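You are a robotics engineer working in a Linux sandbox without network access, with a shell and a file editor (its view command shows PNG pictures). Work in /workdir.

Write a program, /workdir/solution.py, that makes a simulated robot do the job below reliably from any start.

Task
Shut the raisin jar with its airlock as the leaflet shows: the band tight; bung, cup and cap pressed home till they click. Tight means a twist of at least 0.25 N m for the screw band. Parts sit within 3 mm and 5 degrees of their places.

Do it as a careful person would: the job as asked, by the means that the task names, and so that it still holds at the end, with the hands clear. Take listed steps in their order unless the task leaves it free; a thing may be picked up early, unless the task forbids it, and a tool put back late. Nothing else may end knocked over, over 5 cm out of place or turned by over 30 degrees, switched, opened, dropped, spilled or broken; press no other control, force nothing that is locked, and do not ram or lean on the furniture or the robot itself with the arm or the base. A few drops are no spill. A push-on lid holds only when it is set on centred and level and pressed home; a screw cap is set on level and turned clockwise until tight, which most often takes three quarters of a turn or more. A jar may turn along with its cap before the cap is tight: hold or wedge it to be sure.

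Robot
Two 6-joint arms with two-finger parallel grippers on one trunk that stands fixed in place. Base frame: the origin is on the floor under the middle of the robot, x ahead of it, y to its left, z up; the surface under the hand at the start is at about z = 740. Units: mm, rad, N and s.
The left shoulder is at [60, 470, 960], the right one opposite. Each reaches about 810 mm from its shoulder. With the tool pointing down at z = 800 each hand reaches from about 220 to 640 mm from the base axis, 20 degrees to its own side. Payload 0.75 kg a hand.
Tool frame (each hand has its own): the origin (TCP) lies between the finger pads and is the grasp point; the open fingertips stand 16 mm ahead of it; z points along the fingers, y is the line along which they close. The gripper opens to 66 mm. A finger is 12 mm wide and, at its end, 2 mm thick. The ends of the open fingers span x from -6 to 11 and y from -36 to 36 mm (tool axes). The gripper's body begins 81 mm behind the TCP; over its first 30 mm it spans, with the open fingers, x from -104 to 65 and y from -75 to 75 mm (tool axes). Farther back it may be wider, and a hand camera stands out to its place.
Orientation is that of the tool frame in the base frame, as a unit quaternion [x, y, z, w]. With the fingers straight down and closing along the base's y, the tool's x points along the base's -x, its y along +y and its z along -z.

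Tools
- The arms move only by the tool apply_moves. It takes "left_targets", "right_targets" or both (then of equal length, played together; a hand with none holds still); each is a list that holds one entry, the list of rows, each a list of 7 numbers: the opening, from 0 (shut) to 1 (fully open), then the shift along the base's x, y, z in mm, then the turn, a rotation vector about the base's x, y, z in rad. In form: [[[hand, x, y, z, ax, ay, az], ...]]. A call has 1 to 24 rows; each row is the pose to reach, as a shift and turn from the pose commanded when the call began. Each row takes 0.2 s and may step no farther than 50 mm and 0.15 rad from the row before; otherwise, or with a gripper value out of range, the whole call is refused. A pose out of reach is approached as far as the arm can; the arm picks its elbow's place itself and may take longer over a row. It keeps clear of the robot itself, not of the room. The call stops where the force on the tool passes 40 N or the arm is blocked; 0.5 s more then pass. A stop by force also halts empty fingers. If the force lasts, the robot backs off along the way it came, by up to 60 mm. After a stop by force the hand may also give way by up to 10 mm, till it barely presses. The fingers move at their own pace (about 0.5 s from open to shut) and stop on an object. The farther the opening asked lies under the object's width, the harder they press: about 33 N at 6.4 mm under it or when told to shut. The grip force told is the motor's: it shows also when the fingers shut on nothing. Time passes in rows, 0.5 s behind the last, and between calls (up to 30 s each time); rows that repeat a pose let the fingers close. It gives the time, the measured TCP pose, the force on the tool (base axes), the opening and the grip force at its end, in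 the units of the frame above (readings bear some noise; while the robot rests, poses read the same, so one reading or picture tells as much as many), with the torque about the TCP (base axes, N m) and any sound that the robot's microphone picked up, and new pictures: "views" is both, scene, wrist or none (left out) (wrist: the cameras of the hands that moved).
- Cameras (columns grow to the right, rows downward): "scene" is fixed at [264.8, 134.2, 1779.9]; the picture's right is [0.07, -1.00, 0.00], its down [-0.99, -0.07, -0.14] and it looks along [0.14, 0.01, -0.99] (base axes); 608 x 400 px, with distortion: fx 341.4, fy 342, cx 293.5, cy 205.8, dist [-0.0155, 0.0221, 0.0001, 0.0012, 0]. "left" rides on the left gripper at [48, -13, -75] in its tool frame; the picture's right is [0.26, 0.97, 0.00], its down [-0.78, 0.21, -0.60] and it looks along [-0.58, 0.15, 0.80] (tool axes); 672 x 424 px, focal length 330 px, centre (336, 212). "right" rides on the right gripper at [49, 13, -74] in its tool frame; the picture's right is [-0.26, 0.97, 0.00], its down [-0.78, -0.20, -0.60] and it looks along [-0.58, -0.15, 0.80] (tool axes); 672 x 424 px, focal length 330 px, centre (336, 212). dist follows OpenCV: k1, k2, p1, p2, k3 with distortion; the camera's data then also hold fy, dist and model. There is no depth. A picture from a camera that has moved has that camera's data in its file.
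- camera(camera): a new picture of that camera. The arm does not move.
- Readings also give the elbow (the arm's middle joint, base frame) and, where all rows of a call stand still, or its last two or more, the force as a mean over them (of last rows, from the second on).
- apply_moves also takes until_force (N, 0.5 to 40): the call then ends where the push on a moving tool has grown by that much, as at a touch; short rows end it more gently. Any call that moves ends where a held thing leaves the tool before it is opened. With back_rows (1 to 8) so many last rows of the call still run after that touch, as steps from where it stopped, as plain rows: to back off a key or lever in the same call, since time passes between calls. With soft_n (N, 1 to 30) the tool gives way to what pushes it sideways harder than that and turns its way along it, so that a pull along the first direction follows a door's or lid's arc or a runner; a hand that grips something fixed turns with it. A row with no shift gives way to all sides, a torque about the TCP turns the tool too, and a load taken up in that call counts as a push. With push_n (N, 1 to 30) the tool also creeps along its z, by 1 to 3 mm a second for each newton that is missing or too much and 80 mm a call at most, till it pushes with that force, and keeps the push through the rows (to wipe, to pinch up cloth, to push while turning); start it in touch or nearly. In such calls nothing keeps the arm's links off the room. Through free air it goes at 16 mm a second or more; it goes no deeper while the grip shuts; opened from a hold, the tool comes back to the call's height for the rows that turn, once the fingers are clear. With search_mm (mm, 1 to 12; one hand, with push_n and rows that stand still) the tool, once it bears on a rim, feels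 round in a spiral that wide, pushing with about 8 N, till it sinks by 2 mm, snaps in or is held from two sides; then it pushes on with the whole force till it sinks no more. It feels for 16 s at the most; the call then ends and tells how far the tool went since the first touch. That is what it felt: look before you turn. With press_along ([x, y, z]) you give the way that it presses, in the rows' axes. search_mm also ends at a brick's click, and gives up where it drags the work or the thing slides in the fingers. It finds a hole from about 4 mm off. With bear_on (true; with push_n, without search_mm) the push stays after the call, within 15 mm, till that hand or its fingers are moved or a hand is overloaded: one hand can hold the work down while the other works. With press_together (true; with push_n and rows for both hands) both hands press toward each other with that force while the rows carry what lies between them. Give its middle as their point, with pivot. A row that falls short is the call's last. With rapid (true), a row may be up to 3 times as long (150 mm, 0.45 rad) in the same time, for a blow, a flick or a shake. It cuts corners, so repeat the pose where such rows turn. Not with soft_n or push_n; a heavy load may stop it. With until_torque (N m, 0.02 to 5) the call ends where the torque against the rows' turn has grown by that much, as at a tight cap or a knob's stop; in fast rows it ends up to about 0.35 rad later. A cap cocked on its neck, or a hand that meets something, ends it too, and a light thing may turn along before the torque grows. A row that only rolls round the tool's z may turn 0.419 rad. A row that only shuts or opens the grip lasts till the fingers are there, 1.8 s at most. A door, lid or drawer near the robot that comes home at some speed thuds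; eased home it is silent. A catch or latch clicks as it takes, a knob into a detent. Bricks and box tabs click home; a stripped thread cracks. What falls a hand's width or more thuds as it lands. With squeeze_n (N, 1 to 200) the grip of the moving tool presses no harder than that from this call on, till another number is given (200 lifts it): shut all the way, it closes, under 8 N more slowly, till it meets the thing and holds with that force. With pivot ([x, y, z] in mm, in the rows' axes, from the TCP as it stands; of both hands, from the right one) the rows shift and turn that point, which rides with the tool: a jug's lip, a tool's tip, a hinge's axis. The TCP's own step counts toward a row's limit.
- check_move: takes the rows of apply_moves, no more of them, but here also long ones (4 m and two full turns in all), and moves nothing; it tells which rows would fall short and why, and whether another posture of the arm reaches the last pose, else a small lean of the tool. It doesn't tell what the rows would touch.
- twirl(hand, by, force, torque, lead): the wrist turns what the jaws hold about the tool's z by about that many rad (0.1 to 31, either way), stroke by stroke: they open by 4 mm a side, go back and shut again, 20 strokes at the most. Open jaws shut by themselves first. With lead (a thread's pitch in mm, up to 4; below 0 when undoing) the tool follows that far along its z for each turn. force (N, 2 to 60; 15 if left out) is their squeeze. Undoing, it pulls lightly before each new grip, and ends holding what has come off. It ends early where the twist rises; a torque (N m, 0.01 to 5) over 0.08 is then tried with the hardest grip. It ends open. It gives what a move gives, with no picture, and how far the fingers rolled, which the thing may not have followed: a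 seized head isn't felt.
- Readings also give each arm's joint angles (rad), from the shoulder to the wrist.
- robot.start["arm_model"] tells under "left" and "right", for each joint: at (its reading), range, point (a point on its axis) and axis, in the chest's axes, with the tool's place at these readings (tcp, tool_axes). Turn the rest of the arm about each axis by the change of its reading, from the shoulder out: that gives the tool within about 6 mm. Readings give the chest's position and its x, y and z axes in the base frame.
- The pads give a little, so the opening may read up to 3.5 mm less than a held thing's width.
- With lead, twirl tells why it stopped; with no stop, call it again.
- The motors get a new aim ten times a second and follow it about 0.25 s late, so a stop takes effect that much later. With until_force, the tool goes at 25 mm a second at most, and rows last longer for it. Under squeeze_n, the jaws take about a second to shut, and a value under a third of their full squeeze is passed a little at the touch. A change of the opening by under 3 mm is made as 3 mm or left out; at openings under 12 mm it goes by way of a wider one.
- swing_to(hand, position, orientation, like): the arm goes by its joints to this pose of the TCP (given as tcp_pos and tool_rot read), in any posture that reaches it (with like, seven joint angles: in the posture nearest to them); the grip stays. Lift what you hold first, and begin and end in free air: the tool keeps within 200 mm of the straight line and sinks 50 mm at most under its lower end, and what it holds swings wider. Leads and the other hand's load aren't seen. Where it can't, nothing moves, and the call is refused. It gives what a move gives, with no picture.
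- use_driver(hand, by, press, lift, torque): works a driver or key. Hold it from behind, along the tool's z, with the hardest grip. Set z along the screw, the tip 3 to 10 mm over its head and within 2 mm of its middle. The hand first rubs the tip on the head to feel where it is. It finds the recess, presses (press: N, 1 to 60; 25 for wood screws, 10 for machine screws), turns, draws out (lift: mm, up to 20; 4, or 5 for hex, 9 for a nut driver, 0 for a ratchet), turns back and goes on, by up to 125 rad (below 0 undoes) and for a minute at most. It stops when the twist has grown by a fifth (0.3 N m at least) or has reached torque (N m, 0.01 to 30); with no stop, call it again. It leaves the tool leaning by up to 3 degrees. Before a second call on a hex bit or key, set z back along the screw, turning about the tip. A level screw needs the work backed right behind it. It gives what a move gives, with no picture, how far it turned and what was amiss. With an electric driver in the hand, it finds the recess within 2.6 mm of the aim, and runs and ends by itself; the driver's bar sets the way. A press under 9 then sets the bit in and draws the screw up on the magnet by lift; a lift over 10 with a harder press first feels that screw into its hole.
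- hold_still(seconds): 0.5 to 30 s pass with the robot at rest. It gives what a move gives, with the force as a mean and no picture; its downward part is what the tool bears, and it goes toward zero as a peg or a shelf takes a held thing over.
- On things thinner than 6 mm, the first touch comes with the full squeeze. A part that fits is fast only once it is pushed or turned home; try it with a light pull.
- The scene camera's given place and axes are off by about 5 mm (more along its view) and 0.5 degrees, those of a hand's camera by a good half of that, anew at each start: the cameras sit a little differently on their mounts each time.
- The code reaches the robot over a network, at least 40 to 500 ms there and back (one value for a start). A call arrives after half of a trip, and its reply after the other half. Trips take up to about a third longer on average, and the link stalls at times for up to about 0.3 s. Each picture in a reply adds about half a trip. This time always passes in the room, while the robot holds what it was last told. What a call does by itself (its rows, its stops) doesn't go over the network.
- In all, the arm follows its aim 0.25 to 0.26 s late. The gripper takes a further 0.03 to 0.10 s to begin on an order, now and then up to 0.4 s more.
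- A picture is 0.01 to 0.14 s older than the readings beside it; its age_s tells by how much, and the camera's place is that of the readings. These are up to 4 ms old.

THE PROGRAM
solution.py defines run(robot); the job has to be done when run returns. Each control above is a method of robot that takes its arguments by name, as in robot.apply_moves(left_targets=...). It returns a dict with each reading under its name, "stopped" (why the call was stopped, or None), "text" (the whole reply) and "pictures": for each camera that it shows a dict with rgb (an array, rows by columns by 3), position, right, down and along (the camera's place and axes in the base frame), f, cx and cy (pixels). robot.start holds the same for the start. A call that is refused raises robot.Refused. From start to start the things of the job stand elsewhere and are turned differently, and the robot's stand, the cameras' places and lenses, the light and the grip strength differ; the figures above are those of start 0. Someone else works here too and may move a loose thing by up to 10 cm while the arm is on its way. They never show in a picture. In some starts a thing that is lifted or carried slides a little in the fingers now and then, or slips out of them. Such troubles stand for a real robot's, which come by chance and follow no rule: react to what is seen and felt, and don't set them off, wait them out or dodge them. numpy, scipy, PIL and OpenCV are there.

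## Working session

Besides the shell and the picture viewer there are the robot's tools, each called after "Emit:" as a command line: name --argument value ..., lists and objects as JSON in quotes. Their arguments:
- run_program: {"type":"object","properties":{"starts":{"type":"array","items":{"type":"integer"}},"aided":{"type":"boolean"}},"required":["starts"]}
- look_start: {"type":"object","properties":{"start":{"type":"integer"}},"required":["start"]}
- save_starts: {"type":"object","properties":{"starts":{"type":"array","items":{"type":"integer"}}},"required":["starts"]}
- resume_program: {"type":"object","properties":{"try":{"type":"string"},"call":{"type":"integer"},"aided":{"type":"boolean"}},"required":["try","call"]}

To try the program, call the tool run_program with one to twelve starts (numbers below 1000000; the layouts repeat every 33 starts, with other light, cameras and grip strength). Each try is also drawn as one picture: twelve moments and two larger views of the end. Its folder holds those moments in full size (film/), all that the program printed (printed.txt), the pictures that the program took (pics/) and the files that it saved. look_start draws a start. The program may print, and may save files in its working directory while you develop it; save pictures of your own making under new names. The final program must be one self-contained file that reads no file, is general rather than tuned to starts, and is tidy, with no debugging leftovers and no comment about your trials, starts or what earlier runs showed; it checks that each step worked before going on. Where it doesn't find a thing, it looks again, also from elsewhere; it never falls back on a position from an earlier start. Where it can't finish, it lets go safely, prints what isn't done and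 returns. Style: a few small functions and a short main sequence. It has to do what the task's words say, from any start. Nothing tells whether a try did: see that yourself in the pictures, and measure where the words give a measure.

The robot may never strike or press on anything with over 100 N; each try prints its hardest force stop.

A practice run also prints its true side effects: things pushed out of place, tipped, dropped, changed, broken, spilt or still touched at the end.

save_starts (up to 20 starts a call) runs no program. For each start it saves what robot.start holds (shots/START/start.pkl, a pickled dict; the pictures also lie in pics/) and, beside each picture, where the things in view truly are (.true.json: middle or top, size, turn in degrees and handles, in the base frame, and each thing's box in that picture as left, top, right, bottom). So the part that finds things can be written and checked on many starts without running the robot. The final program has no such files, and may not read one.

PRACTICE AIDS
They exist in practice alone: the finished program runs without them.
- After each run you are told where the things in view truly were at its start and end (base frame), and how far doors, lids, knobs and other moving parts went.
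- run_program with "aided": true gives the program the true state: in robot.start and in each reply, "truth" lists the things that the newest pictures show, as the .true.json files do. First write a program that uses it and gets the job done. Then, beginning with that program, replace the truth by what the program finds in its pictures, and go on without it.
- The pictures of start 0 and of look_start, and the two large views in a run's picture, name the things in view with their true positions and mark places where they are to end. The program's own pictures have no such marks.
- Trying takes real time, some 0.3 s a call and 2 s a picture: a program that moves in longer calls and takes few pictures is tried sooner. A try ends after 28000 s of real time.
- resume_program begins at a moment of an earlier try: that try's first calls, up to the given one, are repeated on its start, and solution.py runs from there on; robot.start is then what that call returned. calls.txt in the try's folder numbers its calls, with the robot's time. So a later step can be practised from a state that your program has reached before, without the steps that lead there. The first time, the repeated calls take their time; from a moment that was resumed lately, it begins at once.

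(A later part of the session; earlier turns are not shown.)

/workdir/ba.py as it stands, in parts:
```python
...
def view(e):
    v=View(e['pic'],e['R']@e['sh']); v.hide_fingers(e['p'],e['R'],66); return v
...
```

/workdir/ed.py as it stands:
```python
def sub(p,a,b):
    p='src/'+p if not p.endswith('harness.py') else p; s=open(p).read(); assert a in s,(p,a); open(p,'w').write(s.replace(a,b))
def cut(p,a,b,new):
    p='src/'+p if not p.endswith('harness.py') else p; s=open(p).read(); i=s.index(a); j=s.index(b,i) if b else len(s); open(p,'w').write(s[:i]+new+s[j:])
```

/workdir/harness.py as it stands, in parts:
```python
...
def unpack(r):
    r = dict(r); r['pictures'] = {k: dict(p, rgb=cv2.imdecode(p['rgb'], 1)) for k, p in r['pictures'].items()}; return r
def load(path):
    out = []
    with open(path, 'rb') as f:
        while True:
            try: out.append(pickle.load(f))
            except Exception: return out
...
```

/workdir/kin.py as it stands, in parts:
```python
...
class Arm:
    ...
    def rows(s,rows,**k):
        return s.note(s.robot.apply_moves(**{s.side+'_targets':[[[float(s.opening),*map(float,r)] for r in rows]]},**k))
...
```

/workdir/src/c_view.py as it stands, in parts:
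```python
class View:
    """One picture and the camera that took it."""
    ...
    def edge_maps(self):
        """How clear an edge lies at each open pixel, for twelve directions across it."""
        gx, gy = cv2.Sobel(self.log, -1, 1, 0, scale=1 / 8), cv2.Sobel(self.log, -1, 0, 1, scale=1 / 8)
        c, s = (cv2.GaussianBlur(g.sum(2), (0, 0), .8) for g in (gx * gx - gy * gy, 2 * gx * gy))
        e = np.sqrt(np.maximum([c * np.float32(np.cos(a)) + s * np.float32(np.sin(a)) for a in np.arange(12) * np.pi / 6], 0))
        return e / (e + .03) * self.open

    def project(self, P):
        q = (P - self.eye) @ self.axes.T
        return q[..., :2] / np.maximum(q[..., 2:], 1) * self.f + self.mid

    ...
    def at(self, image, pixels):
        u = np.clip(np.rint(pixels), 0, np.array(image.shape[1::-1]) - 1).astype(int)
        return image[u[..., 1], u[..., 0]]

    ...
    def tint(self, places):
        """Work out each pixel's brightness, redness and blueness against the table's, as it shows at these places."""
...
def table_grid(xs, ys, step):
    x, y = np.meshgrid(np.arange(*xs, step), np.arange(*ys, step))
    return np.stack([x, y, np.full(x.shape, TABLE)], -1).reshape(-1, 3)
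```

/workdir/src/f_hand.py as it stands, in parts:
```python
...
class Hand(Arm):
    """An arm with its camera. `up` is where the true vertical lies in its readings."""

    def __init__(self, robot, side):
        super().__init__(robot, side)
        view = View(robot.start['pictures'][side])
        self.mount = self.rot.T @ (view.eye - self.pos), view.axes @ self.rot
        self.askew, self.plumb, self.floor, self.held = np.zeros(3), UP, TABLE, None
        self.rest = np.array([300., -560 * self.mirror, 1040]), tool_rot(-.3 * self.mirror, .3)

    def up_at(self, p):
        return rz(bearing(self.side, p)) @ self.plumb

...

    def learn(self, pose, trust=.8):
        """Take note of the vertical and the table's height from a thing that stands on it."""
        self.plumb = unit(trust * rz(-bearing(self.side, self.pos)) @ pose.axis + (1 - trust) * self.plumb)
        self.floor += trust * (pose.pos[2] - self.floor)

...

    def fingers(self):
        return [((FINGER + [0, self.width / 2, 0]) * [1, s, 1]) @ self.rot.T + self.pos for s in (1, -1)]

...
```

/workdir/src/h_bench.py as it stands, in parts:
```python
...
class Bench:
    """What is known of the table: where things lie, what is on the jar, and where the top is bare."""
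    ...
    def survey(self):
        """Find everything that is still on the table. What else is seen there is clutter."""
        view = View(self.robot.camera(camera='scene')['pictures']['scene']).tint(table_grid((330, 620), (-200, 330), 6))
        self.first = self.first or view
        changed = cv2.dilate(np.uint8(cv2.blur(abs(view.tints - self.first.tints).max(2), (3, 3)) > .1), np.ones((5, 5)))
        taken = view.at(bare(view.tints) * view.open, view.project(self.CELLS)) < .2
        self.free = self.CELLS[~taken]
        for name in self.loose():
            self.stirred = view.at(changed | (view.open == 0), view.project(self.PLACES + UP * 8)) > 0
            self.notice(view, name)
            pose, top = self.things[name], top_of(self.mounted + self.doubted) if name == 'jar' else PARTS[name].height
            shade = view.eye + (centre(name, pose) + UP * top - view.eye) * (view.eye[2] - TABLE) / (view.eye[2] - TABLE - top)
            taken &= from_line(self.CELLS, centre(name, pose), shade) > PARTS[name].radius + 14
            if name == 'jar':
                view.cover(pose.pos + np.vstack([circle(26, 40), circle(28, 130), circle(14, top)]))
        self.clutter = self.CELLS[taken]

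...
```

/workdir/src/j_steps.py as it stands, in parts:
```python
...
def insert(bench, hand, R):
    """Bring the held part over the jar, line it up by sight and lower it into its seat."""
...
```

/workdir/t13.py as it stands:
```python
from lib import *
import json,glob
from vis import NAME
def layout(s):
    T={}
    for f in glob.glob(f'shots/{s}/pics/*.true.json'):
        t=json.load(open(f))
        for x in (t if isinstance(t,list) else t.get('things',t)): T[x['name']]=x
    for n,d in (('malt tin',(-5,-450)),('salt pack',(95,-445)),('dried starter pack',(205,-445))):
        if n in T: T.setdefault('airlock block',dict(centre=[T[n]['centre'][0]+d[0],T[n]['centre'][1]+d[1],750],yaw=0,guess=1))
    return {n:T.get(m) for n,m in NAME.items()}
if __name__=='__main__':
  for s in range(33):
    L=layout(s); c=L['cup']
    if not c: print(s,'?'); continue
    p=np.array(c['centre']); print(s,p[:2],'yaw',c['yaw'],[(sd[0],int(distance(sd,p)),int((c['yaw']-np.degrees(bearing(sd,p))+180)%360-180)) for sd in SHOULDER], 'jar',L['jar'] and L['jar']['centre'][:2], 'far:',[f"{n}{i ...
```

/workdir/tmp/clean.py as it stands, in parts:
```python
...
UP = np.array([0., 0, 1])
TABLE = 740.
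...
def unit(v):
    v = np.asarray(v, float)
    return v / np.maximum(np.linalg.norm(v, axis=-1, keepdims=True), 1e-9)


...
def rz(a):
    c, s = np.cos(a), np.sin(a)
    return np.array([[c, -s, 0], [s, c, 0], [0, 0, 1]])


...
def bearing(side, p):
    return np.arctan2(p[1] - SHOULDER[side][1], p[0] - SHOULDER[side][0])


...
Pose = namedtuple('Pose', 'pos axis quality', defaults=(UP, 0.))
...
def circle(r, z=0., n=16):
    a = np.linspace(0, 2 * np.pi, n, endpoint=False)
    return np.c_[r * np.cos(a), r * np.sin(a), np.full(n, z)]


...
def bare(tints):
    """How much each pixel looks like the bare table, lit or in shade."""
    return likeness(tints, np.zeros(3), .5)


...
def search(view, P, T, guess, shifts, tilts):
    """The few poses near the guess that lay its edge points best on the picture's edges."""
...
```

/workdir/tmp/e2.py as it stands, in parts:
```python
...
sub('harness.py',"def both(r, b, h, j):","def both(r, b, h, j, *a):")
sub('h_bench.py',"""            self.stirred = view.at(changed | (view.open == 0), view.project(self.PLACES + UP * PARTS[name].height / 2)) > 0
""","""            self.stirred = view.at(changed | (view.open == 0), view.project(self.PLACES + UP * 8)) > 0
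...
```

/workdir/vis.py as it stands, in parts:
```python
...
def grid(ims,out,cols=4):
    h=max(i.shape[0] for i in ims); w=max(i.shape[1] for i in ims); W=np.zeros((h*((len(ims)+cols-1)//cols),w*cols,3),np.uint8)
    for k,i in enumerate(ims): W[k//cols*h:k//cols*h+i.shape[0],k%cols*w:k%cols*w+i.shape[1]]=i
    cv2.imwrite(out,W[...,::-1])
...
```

```bash
cd /workdir && python t13.py | cut -c1-150; cat dry.py; cat lib.py
```

```text
0 [618. -35.] yaw -40.0 [('l', 752, 2), ('r', 707, -77)] jar [509.0, 94.0] far: []
1 [ 562. -126.] yaw -179.0 [('l', 779, -129), ('r', 608, 146)] jar [585.0, 163.0] far: []
2 [636.  29.] yaw 159.0 [('l', 725, -163), ('r', 762, 118)] jar [455.0, 49.0] far: []
3 [ 501. -195.] yaw -54.0 [('l', 797, 2), ('r', 519, -85)] jar [404.0, -46.0] far: ['cap667']
4 [ 308. -139.] yaw -5.0 [('l', 657, 62), ('r', 413, -58)] jar [566.0, 27.0] far: ['jar672']
5 [ 621. -160.] yaw 87.0 [('l', 843, 135), ('r', 640, 58)] jar [520.0, -1.0] far: ['disc645', 'jar656']
6 [561.  17.] yaw -28.0 [('l', 675, 14), ('r', 698, -72)] jar [486.0, 119.0] far: []
7 [335.  -7.] yaw 169.0 [('l', 550, -130), ('r', 538, 109)] jar [474.0, 148.0] far: ['seal684']
8 [524.  22.] yaw 97.0 [('l', 644, 140), ('r', 676, 50)] jar [625.0, 129.0] far: ['weight712', 'jar659']
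9 [487.  58.] yaw -18.0 [('l', 593, 25), ('r', 679, -69)] jar [436.0, -159.0] far: []
10 [ 461. -295.] yaw -77.0 [('l', 863, -14), ('r', 437, -100)] jar [395.0, -172.0] far: ['cap683']
11 [346. -63.] yaw -52.0 [('l', 604, 9), ('r', 497, -106)] jar [503.0, 31.0] far: ['disc705']
12 [ 270. -173.] yaw -101.0 [('l', 676, -29), ('r', 363, -155)] jar [424.0, -1.0] far: []
13 [570.  -3.] yaw 65.0 [('l', 695, 107), ('r', 691, 22)] jar [395.0, 4.0] far: []
14 [ 619. -157.] yaw 176.0 [('l', 840, -135), ('r', 640, 146)] jar [402.0, 22.0] far: ['cap693']
15 [674. -59.] yaw 85.0 [('l', 810, 125), ('r', 738, 51)] jar [538.0, -164.0] far: ['disc698']
16 [415. 158.] yaw 2.0 [('l', 472, 43), ('r', 721, -58)] jar [505.0, -5.0] far: ['jar643']
17 [ 338. -212.] yaw -14.0 [('l', 736, 53), ('r', 379, -56)] jar [510.0, 123.0] far: []
18 [ 560. -179.] yaw -5.0 [('l', 819, 47), ('r', 578, -35)] jar [463.0, 98.0] far: ['disc689']
19 [ 700. -145.] yaw 23.0 [('l', 887, 66), ('r', 717, -3)] jar [430.0, -87.0] far: ['bell658', 'cap659']
20 [488. -73.] yaw -1.0 [('l', 691, 50), ('r', 583, -43)] jar [372.0, 38.0] far: []
21 [ 327. -260.] yaw -109.0 [('l', 777, -39), ('r', 339, -147)] jar [494.0, -156.0] far: []
22 [381.  23.] yaw -161.0 [('l', 550, -106), ('r', 588, 142)] jar [558.0, -95.0] far: ['weight644', 'bung678']
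23 [ 601. -225.] yaw 50.0 [('l', 880, 102), ('r', 593, 25)] jar [553.0, -89.0] far: ['disc694']
24 [ 430. -103.] yaw 155.0 [('l', 682, -147), ('r', 521, 110)] jar [515.0, 9.0] far: ['disc654', 'jar647']
25 [568. -52.] yaw -178.0 [('l', 728, -132), ('r', 657, 142)] jar [431.0, -39.0] far: ['band654']
26 [633.  25.] yaw -143.0 [('l', 725, -105), ('r', 757, 176)] jar [513.0, 140.0] far: ['bell680']
27 [363.  24.] yaw 174.0 [('l', 539, -130), ('r', 579, 115)] jar [518.0, 58.0] far: []
28 [358.  18.] yaw 92.0 [('l', 541, 148), ('r', 571, 33)] jar [466.0, -51.0] far: ['bell695']
29 [473. -46.] yaw -104.0 [('l', 660, -52), ('r', 591, -149)] jar [573.0, -29.0] far: ['jar676']
30 [ 344. -200.] yaw -14.0 [('l', 727, 53), ('r', 391, -57)] jar [443.0, -42.0] far: ['disc687']
31 [673. -64.] yaw 135.0 [('l', 812, 176), ('r', 735, 101)] jar [601.0, 272.0] far: ['weight641', 'seal687']
32 [536. 297.] yaw -30.0 [('l', 506, -10), ('r', 902, -88)] jar [464.0, 97.0] far: ['weight641']
"""plans every layout offline, without a robot"""
import sys,time
from lib import *
import lib
from t13 import layout
G=lib.__dict__
def dry(s):
    t0=time.time()
    st=pickle.load(open(f'shots/{s}/start.pkl','rb')); L=layout(s)
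    for k in range(34,70,33):
        pass
    rb=type('R',(),{'start':st})(); b=Bench.__new__(Bench); b.hands=[Hand(rb,sd) for sd in SHOULDER]; b.mounted=[]; b.things={}; out=[]; b.misses={n:[] for n in PARTS}
    for n,t in L.items():
        if t:
            c=np.r_[t['centre'][:2],740.]; h=np.radians(t['yaw'])
            b.things[n]=lying(n,c-14*rz(h)[:,0]*(n=='cup'),h)
    if 'jar' not in b.things: return print(s,'no jar')
    y0=L['block']['centre'][1] if L['block'] else -170; x0=L['block']['centre'][0] if L['block'] else 590; C=b.CELLS
    clutter=C[~((C[:,0]>x0-300)&(C[:,0]<x0+125)&(C[:,1]>y0-100)&(C[:,1]<y0+415))]
    b.things.setdefault('block',Pose(np.array([x0,y0,740.])))
    for n in PARTS: b.things.setdefault(n,Pose(np.array([400.,480,740])))
    def paint():
        b.clutter=clutter
    def pick_(bench,n,g):
        g.hand.held=(n,g.held); out.append(f"{n}:{g.hand.side[0]}{np.degrees(np.arccos(-g.rot[2,2])):.0f}"+(f"/h{g.grip.height}r{np.degrees(g.rot[2,1]):.0f}s{np.degrees(g.rot[:,1]@b.things[n].axis):.0f}" if n=='cup' else ''))
    def slide_(bench,n,g,p): pick_(bench,n,g); b.things[n]=Pose(p); out.append('MOVED')
    def put_(bench,h,R,t): n,held=h.held; b.things[n]=Pose(t,R@held.axis); out.append('ASIDE')
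    def ins_(bench,h,R): out[-1]+=f">{np.degrees(np.arccos(-R[2,2])):.0f}" if h.held[0]=='cup' else ''
    G.update(slide=slide_,pick=pick_,put_down=put_,insert=ins_,press=lambda *a:0,let_go=lambda *a:0)
    b.site=None; b.nudged=False; b.tried=[]; paint()
    for name in FINISH:
        for _ in range(12):
            try:
                if name in b.mounted: break
                if b.site is None: bring_jar(b)
                else: mount(b,name)
            except StopIteration: pass
            except Setback as w: out.append(f'FAIL({w})'); b.mounted.append(name); b.site=b.things['jar'].pos; break
        else: out.append('LOOP'); b.mounted.append(name)
    print(s,' '.join(out),f'{time.time()-t0:.0f}s',flush=True)
for s in map(int,sys.argv[1:]): dry(s)
import pickle,os,harness,numpy as np,cv2
from vis import grid
exec(open('/workdir/tmp/clean.py').read())
np.set_printoptions(precision=1,suppress=True,linewidth=200)
class F:
    """one recorded fit"""
    def __init__(s,d,raw,run):
        s.__dict__.update(d); s.raw=raw; s.run=run; s.pose=Pose(*s.pose); s.guess=Pose(*s.guess); s.shape=Shape(*s.shape)
    def v(s):
        v=View.__new__(View); v.__dict__.update(s.raw); v.rgb=cv2.imdecode(v.rgb,1); v.open=cv2.imdecode(v.open,0)
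        v.log=cv2.GaussianBlur(np.log(v.rgb.astype(np.float32)+20),(0,0),.8); v.solids=[(t,Pose(*p)) for t,p in s.solids]; return v
def fits(run):
    out=[]; path=f'runs/{run}/fits.pkl'
    for d in harness.load(path if os.path.exists(path) else f'tmp/{run}.fits'):
        if d['view']: raw=d['view']
        out.append(F(d,raw,run))
    return out
def draw(v,Ps,sc=2):
    im=cv2.resize(v.rgb,None,fx=sc,fy=sc,interpolation=cv2.INTER_CUBIC)
    for k,Pt in enumerate(Ps):
        for q in (v.project(Pt)+.5)*sc-.5: cv2.circle(im,tuple(np.int32(q*16)),18,[(255,0,255),(0,255,255),(0,255,0)][k%3],-1,cv2.LINE_AA,4)
    return im
def crop(v,Ps,size=110,sc=3,label='',aspect=.7):
    im=draw(v,Ps,sc); c=np.clip(v.project(np.vstack(Ps)).mean(0),0,[671,423])*sc; c=c.astype(int); s=int(size*sc); w=int(s*aspect)
    im=cv2.copyMakeBorder(im,s,s,s,s,0)[c[1]:c[1]+2*s,c[0]+s-w:c[0]+s+w][::-1,::-1].copy(); cv2.putText(im,label,(3,14),0,.5,(255,255,0)); return im
```

```bash
cd /workdir && cat > tmp/offs.py <<'E'
import sys,re,glob,numpy as np
np.set_printoptions(precision=0,suppress=True,linewidth=220)
num=lambda s: np.array([float(x) for x in s.split()])
res=[];raw=[]
for f in sorted(glob.glob(f'runs/{sys.argv[1]}*/out.txt')):
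    side=None; rows={'l':[],'r':[]}; pend=None; ctx=None
    for l in open(f):
        m=re.search(r'PICK (\w+) \S+ (\w)\w+ .*tilt (\d+)',l)
        if m: side=m[2]; ctx=('pick',m[1],int(m[3])); continue
        if 'BESIDE' in l: ctx=('bes',ctx[1],ctx[2]); continue
        m=re.search(r'fit (\w+) r15 \[(.*?)\] d \[(.*?)\].* q([\d.]+)',l)
        if m and ctx and ctx[0]!='x' and float(m[4])>.28:
            rows[side].append((ctx[0][0]+ctx[1][:2]+str(ctx[2]),num(m[3]))); ctx=('x',)+ctx[1:]
    for s in 'lr':
        if rows[s]:
            print(f.split('/')[1][-7:],s,' '.join(f"{n}({d[0]:.0f},{d[1]:.0f})" for n,d in rows[s]))
            est=np.zeros(2)
            for n,d in rows[s]:
                res.append(np.linalg.norm(d[:2]-est)); raw.append(np.linalg.norm(d[:2])); est+=.6*(d[:2]-est)
print(np.percentile(raw,[50,90,99,100]),np.percentile(res,[50,90,99,100]))
E
python tmp/offs.py 030
```

```text
start41 l pdi8(3,1) pja24(0,-1) pwe39(8,-2) pwe0(1,-0) bwe0(4,2) pse0(3,1) bse0(6,3) pdi0(1,-3) bdi0(2,1) pbu16(3,1) bbu16(4,2) pcu18(3,8) bcu18(19,-3) pca32(4,3) bca32(3,2)
start41 r pba24(-1,1) bba24(2,0) pbe32(2,-3) bbe32(1,-0)
start43 r pwe8(12,-26) bwe8(8,-16) pse16(10,-19) bse16(12,-18) pdi0(16,-22) bdi0(13,-21) pba8(9,-18) bba8(12,-18) pbu0(12,-23) bbu0(15,-20) pcu12(-0,-29) pcu18(0,-27) pcu26(2,-26)
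start56 l pse24(4,0) bse24(6,6) pdi32(4,-0) bdi32(5,4)
start56 r pja16(-5,-4) pwe8(3,-10) bwe8(5,-6) pba0(2,-9) bba0(5,-7) pbu0(2,-11) bbu0(4,-9) pcu27(2,-1) bcu27(-7,-8) pbe0(3,-9) bbe0(7,-8) pca0(1,-11) bca0(3,-7)
start57 l pja24(-1,-8) pwe16(7,-2) bwe16(1,-4) pse0(6,-3) bse0(5,-1) pdi24(8,-2) bdi24(-0,-6) pba0(3,-5) pba8(2,-5) bba8(2,-4) pbu0(5,-3) bbu0(-0,-4) pbe0(1,-6) bbe0(0,-5) pca32(0,-5) bca32(-3,-9)
start57 r pcu0(-7,-4) bcu0(3,-2)
start58 l pwe16(-7,5) bwe16(-16,7) pdi16(-11,2) bdi16(-12,1) pba16(-12,3) bba16(-14,3) pbu16(-12,3) bbu16(-14,3)
start58 r pja0(-15,15) pse0(-14,10) bse0(-15,14) pcu23(-18,7) bcu23(-12,10) pbe0(-13,14) bbe0(-14,16) pca16(-11,11) bca16(-13,12)
start59 l pja0(-2,14) pwe16(-1,18) bwe16(-3,11) pse0(-1,14) bse0(-7,11) pdi0(-0,14) bdi0(-0,14) pba0(-3,14) bba0(-3,11) pbu0(2,16) bbu0(-1,14) pcu52(-2,20) pcu52(-4,19) pcu12(-2,15) bcu12(0,15) pbe0(-3,15) bbe0(-1,13) pca24(0,17) bca24(-1,14)
start59 r pbe32(-4,14)
start60 l pse0(6,-1) pja16(0,3) pwe8(7,-3) bwe8(-2,-1) pse0(4,-1) bse0(7,-0) pdi0(4,-4) bdi0(3,-1) pba0(5,-1) bba0(4,-1) pbu16(4,-0) bbu16(3,-2) pcu0(1,-7) bcu0(7,9) pbe0(3,0) bbe0(4,-3) pca32(7,-1) bca32(3,0)
start60 r pba0(6,-4)
start61 l pdi24(-19,-0) pbe45(-20,4)
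start61 r pja8(-17,0) pwe32(-24,8) bwe32(-22,4) pse0(-20,7) bse0(-19,6) pdi16(-19,8) bdi16(-18,9) pba32(-19,12) bba32(-19,8) pbu32(-23,6) bbu32(-19,11) pcu0(-29,12) bcu0(-22,11)
start62 l pcu35(2,6) pwe24(4,6) bwe24(2,7) pse16(1,7) bse16(1,1) pbu24(2,8) bbu24(1,3) pcu0(4,5) pcu0(4,7) pcu39(2,8) pcu24(1,6) pcu0(3,6) pcu39(2,6) pcu16(2,3) pcu16(2,6) bcu16(3,4) pbe32(-3,7) bbe32(2,2)
start62 r pba0(-0,11) pja32(8,9) pdi0(5,8) bdi0(0,10) pba0(0,9) bba0(-1,12) pca0(-2,8) bca0(-0,11)
start63 l pwe24(-5,-6) bwe24(-14,-2) pse8(-9,-3) bse8(-7,-2) bse8(-1,3) pbu32(-7,-10) bbu32(-7,-2) pbe24(-12,-1) bbe24(-13,0) pca16(-5,-2) bca16(-9,-3)
start63 r pja16(-13,2) pdi32(-14,5) bdi32(-8,5) pba16(-10,3) bba16(-5,4) pcu0(-3,3) bcu0(-29,12)
start64 l pja0(1,8) pwe24(11,8) pwe16(12,11) bwe16(-3,12) pse32(16,18) bse32(1,16) pdi0(3,6) bdi0(-1,7) pba32(14,14) bba32(-0,14) pbu8(9,8) bbu8(-2,7)
start64 r pcu43(3,15) pcu43(8,19) pcu54(-1,19) pcu54(3,16) pbl24(10,8) pbl24(9,9) pcu53(2,20) pcu52(4,16) pcu53(3,18)
start65 l pja0(-10,4) pwe16(-5,6) bwe16(-16,6) pse0(-7,5) bse0(-10,7) pdi24(-3,7) bdi24(-10,11) pba0(-9,10) bba0(-10,8) pbu24(-7,12) bbu24(-13,9) pcu0(-2,-2) bcu0(4,17) pbe32(-6,10) pbe32(-5,11) pbe32(-6,11) pbe0(-10,5) bbe0(-11,4) pca0(-11,8) bca0(-14,6)
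start65 r pbe0(-9,7) pca0(-8,4)
[11. 21. 29. 31.] [ 4. 12. 20. 28.]
```

```bash
cd /workdir && for f in runs/0[23]*/out.txt; do awk -v f=$f '/PICK/{p=$3; n++} /  held /{h=$0} /held thing left/&&!/SETBACK/{print f, "pick#" n, p, $1, $2, $3, $4,$5,$6,$7}' $f; done | cut -c1-170; ls runs | wc -l; ls runs | sed 's/.*start//' | sort -n | uniq | wc -l
```

```text
runs/024_start101/out.txt pick#2 weight [45] follow/settle t72.8 [352.1 49.3 899.6] aim
runs/025_start47/out.txt pick#2 weight [41] follow/travel t70.9 [398.7 -44.7 916.1] aim
runs/025_start64/out.txt pick#1 jar [18] follow/shift t30.1 [545.3 288.4 882.6] aim
runs/030_start58/out.txt pick#7 bung [410] follow/settle t662.0 [292. -77.2 916. ]
runs/030_start64/out.txt pick#2 weight [42] follow/travel t71.8 [545.3 64.3 912.8] aim
runs/030_start64/out.txt pick#12 block [582] follow/shift t974.3 [572.2 -70.6 784.7] aim
90
45
```

```bash
cd /workdir && for r in 024_start101 025_start47 025_start64 030_start58 030_start64; do echo "== $r"; grep -A4 "SETBACK.*held thing left" runs/$r/out.txt | grep -E "survey|PICK" | cut -c1-260; python - <<E
import harness
T=harness.load('runs/$r/tape.pkl')
for i,(n,k,r) in enumerate(T):
    if 'held thing left' in str(r.get('stopped')):
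        print(i,r['text'][:260].replace('\n',' '))
        for j in range(i+1,i+25):
            if T[j][1].get('camera')=='scene':
                print('   ',[(t['name'],t['centre'],t['tilt'],t['foot_top_z']) for t in T[j][2]['truth'] if t['tilt']>3 and 'cup' not in t['name'] or t['name'] in ('bored bung','stoneware weight')]); break
E
done 2>&1 | cut -c1-300; grep -h "slipped\|shifted" runs/0[23]*/out.txt | sed 's/^\[[0-9]*\]//' | sort | uniq -c
```

```text
== 024_start101
45 time_s: 72.8 left_tcp_pos: [352.1, 49.3, 899.6] left_tool_rot: [0.5, 0.866, -0.004, -0.007] left_force: [-0.6, -0.4, 3.2] left_torque: [0.05, -0.03, 0.03] left_gripper_width: 0.0 left_grip_force: 26.1 left_joint angles: [0.958, 0.62, 0.0, 1.189, 0.014, 1.344, 
Traceback (most recent call last):
  File "<stdin>", line 8, in <module>
KeyError: 'tilt'
== 025_start47
[45] survey jar:0.55(5) weight:0.61(5) seal:0.64(8) disc:0.74(4) band:0.85(5) bung:0.60(7) cup:0.49(17) bell:0.86(4) cap:0.75(7) block:0.72(6) <jar 326,-50 z740-858 yaw103 tilt0>
[45] PICK weight 16 right q [0.77, 1.31, 0.55, 0.41, 1.41, -1.94] tilt 24 yz 0 skew 0
41 time_s: 70.9 left_tcp_pos: [298.3, 558.4, 1036.4] left_tool_rot: [-0.15, 0.979, 0.022, 0.139] left_force: [-1.2, -1.1, -1.3] left_torque: [0.0, -0.12, 0.06] left_gripper_width: 66.1 left_grip_force: 0.1 left_joint angles: [-0.368, -0.531, 0.0, 2.171, 0.017, 1.
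Traceback (most recent call last):
  File "<stdin>", line 8, in <module>
KeyError: 'tilt'
== 025_start64
[22] survey jar:0.52(12) weight:0.84(10) seal:0.81(15) disc:0.91(11) band:0.47(11) bung:0.68(13) cup:0.64(20) bell:0.60(13) cap:0.90(11) block:0.62(12) <jar 570,291 z740-858 yaw151 tilt0>
[23] survey jar:0.51(12) weight:0.83(10) seal:0.79(13) disc:0.93(11) band:0.46(11) bung:0.68(13) cup:0.63(23) bell:0.55(13) cap:0.90(9) block:0.55(12) <jar 570,291 z740-858 yaw151 tilt0>
[23] PICK weight 16 left q [-0.73, 1.28, 0.58, -0.02, 1.0, 0.06] tilt 16 yz 0 skew 0
18 time_s: 30.1 left_tcp_pos: [545.3, 288.4, 882.6] left_tool_rot: [0.129, 0.992, 0.004, -0.009] left_force: [-5.0, 2.3, -1.4] left_torque: [-0.09, -0.06, 0.02] left_gripper_width: 0.0 left_grip_force: 25.5 left_joint angles: [0.36, 0.665, 0.0, 1.164, -0.003, 1.3
    [('stoneware weight', [542.0, 47.0, 752.0], 0, [740.0, 763.0]), ('bored bung', [540.0, 126.0, 749.0], 0, [740.0, 759.0])]
== 030_start58
[417] survey jar:0.62(16) cup:0.65(32) bell:0.80(17) cap:0.88(16) block:0.83(17) <jar 295,-71 z740-858 yaw-62 tilt0> <band 295,-71 z846-867 yaw-104 tilt0> <bung 296,-69 z866-894 yaw-125 tilt19>
410 time_s: 662.0 left_tcp_pos: [292.0, -77.2, 916.0] left_tool_rot: [0.498, 0.855, -0.057, 0.133] left_force: [-0.1, 0.0, 0.9] left_torque: [0.04, 0.01, 0.09] left_gripper_width: 13.7 left_grip_force: 0.0 left_joint angles: [1.194, 0.716, 0.0, 0.988, -0.08, 1.159
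Traceback (most recent call last):
  File "<stdin>", line 8, in <module>
KeyError: 'tilt'
== 030_start64
[49] survey jar:0.48(12) weight:0.75(15) seal:0.79(15) disc:0.93(12) band:0.73(13) bung:0.69(13) cup:0.66(23) bell:0.64(13) cap:0.89(9) block:0.58(12) <jar 504,297 z740-858 yaw151 tilt0>
[49] PICK weight 16 left q [-0.53, 1.22, 0.71, 0.0, 0.94, -0.0] tilt 16 yz 0 skew 0
[589] survey jar:0.82(10) cup:0.64(23) bell:0.60(13) cap:0.89(9) block:0.55(12) <jar 481,294 z740-858 yaw64 tilt0> <band 481,294 z846-867 yaw28 tilt0> <bung 481,294 z867-886 yaw-144 tilt0>
[589] PICK block 13 right q [0.64, 1.18, 0.83, 0.09, 0.72, -0.2] tilt 24 yz 0 skew 0
42 time_s: 71.8 left_tcp_pos: [545.3, 64.3, 912.8] left_tool_rot: [0.366, 0.91, -0.099, 0.171] left_force: [-11.4, 8.7, -1.4] left_torque: [-0.04, -0.09, -0.04] left_gripper_width: 0.0 left_grip_force: 11.5 left_joint angles: [0.668, 0.808, 0.0, 0.853, 0.103, 1.0
    [('stoneware weight', [611.0, 165.0, 752.0], 0, [740.0, 763.0]), ('bored bung', [540.0, 126.0, 749.0], 0, [740.0, 759.0])]
582 time_s: 974.3 left_tcp_pos: [298.4, 559.3, 1035.1] left_tool_rot: [-0.146, 0.979, 0.021, 0.14] left_force: [0.1, 0.5, -0.3] left_torque: [-0.03, 0.01, 0.01] left_gripper_width: 13.8 left_grip_force: 0.1 left_joint angles: [-0.375, -0.531, 0.0, 2.175, 0.023, 1.
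Traceback (most recent call last):
  File "<stdin>", line 8, in <module>
KeyError: 'tilt'
```

```bash
cd /workdir && cat > tmp/cl.py <<'E'
import sys; sys.path.insert(0,'.')
from lib import *
import glob
ims=[]
for run in sys.argv[1:]:
    T=harness.load(f'runs/{run}/tape.pkl'); i=next(i for i,t in enumerate(T) if t[1].get('camera')=='scene')
    v=View(harness.unpack(T[i][2])['pictures']['scene']).tint(table_grid((330, 620), (-200, 330), 6))
    C=Bench.CELLS; px=v.project(C)
    taken=v.at(bare(v.tints)*v.open,px)<.2
    e=cv2.blur(v.edge_maps.max(0),(3,3)); busy=v.at(e,px)
    mid=v.at(e,v.project(table_grid((330, 620), (-200, 330), 6)))
    print(run,np.percentile(mid,[10,25,50,75]).round(2).tolist())
    G=table_grid((130,820),(-470,490),2).reshape(480,345,3); u=np.float32(v.project(G)); im=cv2.remap(v.rgb,u[...,0],u[...,1],cv2.INTER_LINEAR)
    for c,t,b in zip(C,taken,busy):
        if t or b>.42: cv2.circle(im,(int((c[0]-130)/2),int((c[1]+470)/2)),1,(255,0,255) if t else (0,255,0),-1)
    ims.append(im)
grid(ims,'tmp/s.png',4)
E
python tmp/cl.py 030_start62 030_start61 030_start43 030_start64 030_start57 030_start58 030_start59 030_start60
```

```text
030_start62 [0.23, 0.28, 0.4, 0.66]
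030_start61 [0.2, 0.25, 0.35, 0.63]
030_start43 [0.0, 0.13, 0.23, 0.34]
030_start64 [0.17, 0.22, 0.3, 0.54]
030_start57 [0.2, 0.24, 0.32, 0.59]
030_start58 [0.24, 0.29, 0.4, 0.66]
030_start59 [0.22, 0.26, 0.33, 0.64]
030_start60 [0.2, 0.25, 0.34, 0.61]
```

View /workdir/tmp/s.png

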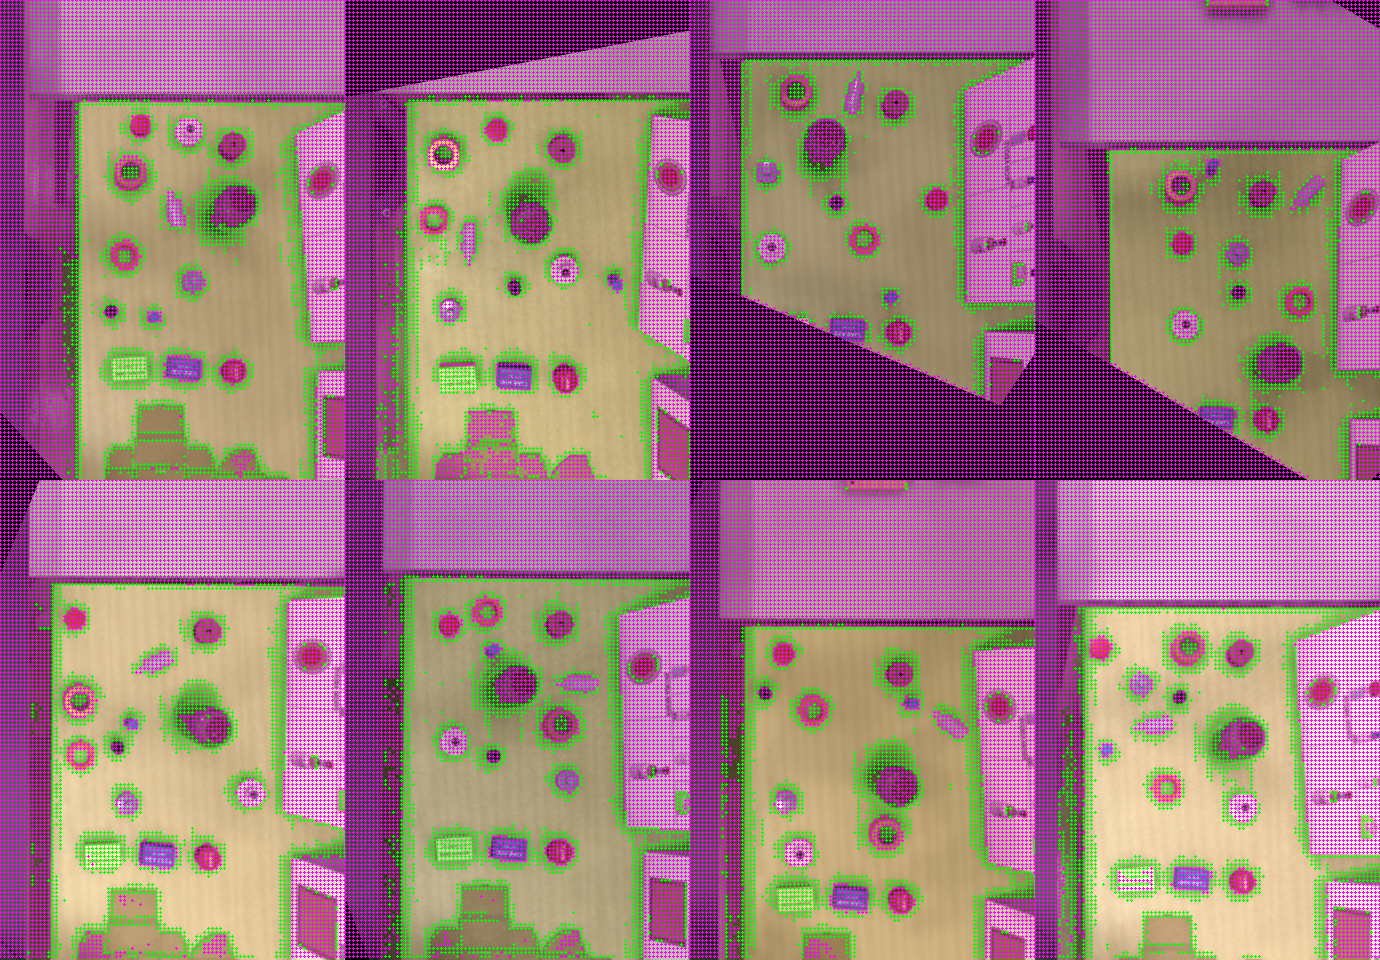

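```bash
cd /workdir && cp -r src old/src_030 && cat ed.py && python - <<'E'
from ed import *
# clutter by edges
sub('h_bench.py',"""        taken = view.at(bare(view.tints) * view.open, view.project(self.CELLS)) < .2
""","""        taken = view.at(bare(view.tints) * view.open * (view.edge_maps.max(0) < .62), view.project(self.CELLS)) < .2
""")
# per-hand offset
sub('f_hand.py','''    """An arm with its camera. `up` is where the true vertical lies in its readings."""''','''    """An arm with its camera. In its readings the true vertical lies along `up`, and the table's places lie off by `offset`."""''')
sub('f_hand.py',"self.askew, self.plumb, self.floor, self.held = np.zeros(3), UP, TABLE, None","self.askew, self.plumb, self.offset, self.held = np.zeros(3), UP, np.zeros(3), None")
cut('f_hand.py',"    def learn(self","    def fingers",'''    def learn(self, axis):
        """Take note of the vertical from the axis of a thing that stands upright."""
        self.plumb = unit(.8 * rz(-bearing(self.side, self.pos)) @ axis + .2 * self.plumb)

    def expect(self, place, height=0.):
        """How a thing that stands at this place on the table will show in the readings."""
        up = self.up_at(place)
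        return Pose(place + self.offset + height * (UP - up), up)

''')
E
grep -n "learn\|floor" src/*.py harness.py
```

```text
def sub(p,a,b):
    p='src/'+p if not p.endswith('harness.py') else p; s=open(p).read(); assert a in s,(p,a); open(p,'w').write(s.replace(a,b))
def cut(p,a,b,new):
    p='src/'+p if not p.endswith('harness.py') else p; s=open(p).read(); i=s.index(a); j=s.index(b,i) if b else len(s); open(p,'w').write(s[:i]+new+s[j:])
src/f_hand.py:23:    def learn(self, axis):
src/i_grasp.py:107:        hand.learn(pose)
src/j_steps.py:80:        hand.learn(jar)
src/j_steps.py:229:        hand.learn(Pose(band.pos - 109 * band.axis, band.axis))
harness.py:98:    def looked(r, b, n, *a): say(f'  DOWN {n} tilt {np.degrees(np.linalg.norm(np.cross(r[0].axis, b.screwer.up))):.1f} q{r[0].quality:.2f} z{r[0].pos[2] - b.screwer.floor:.1f}', P.tr(n), P.tr('jar'))
```

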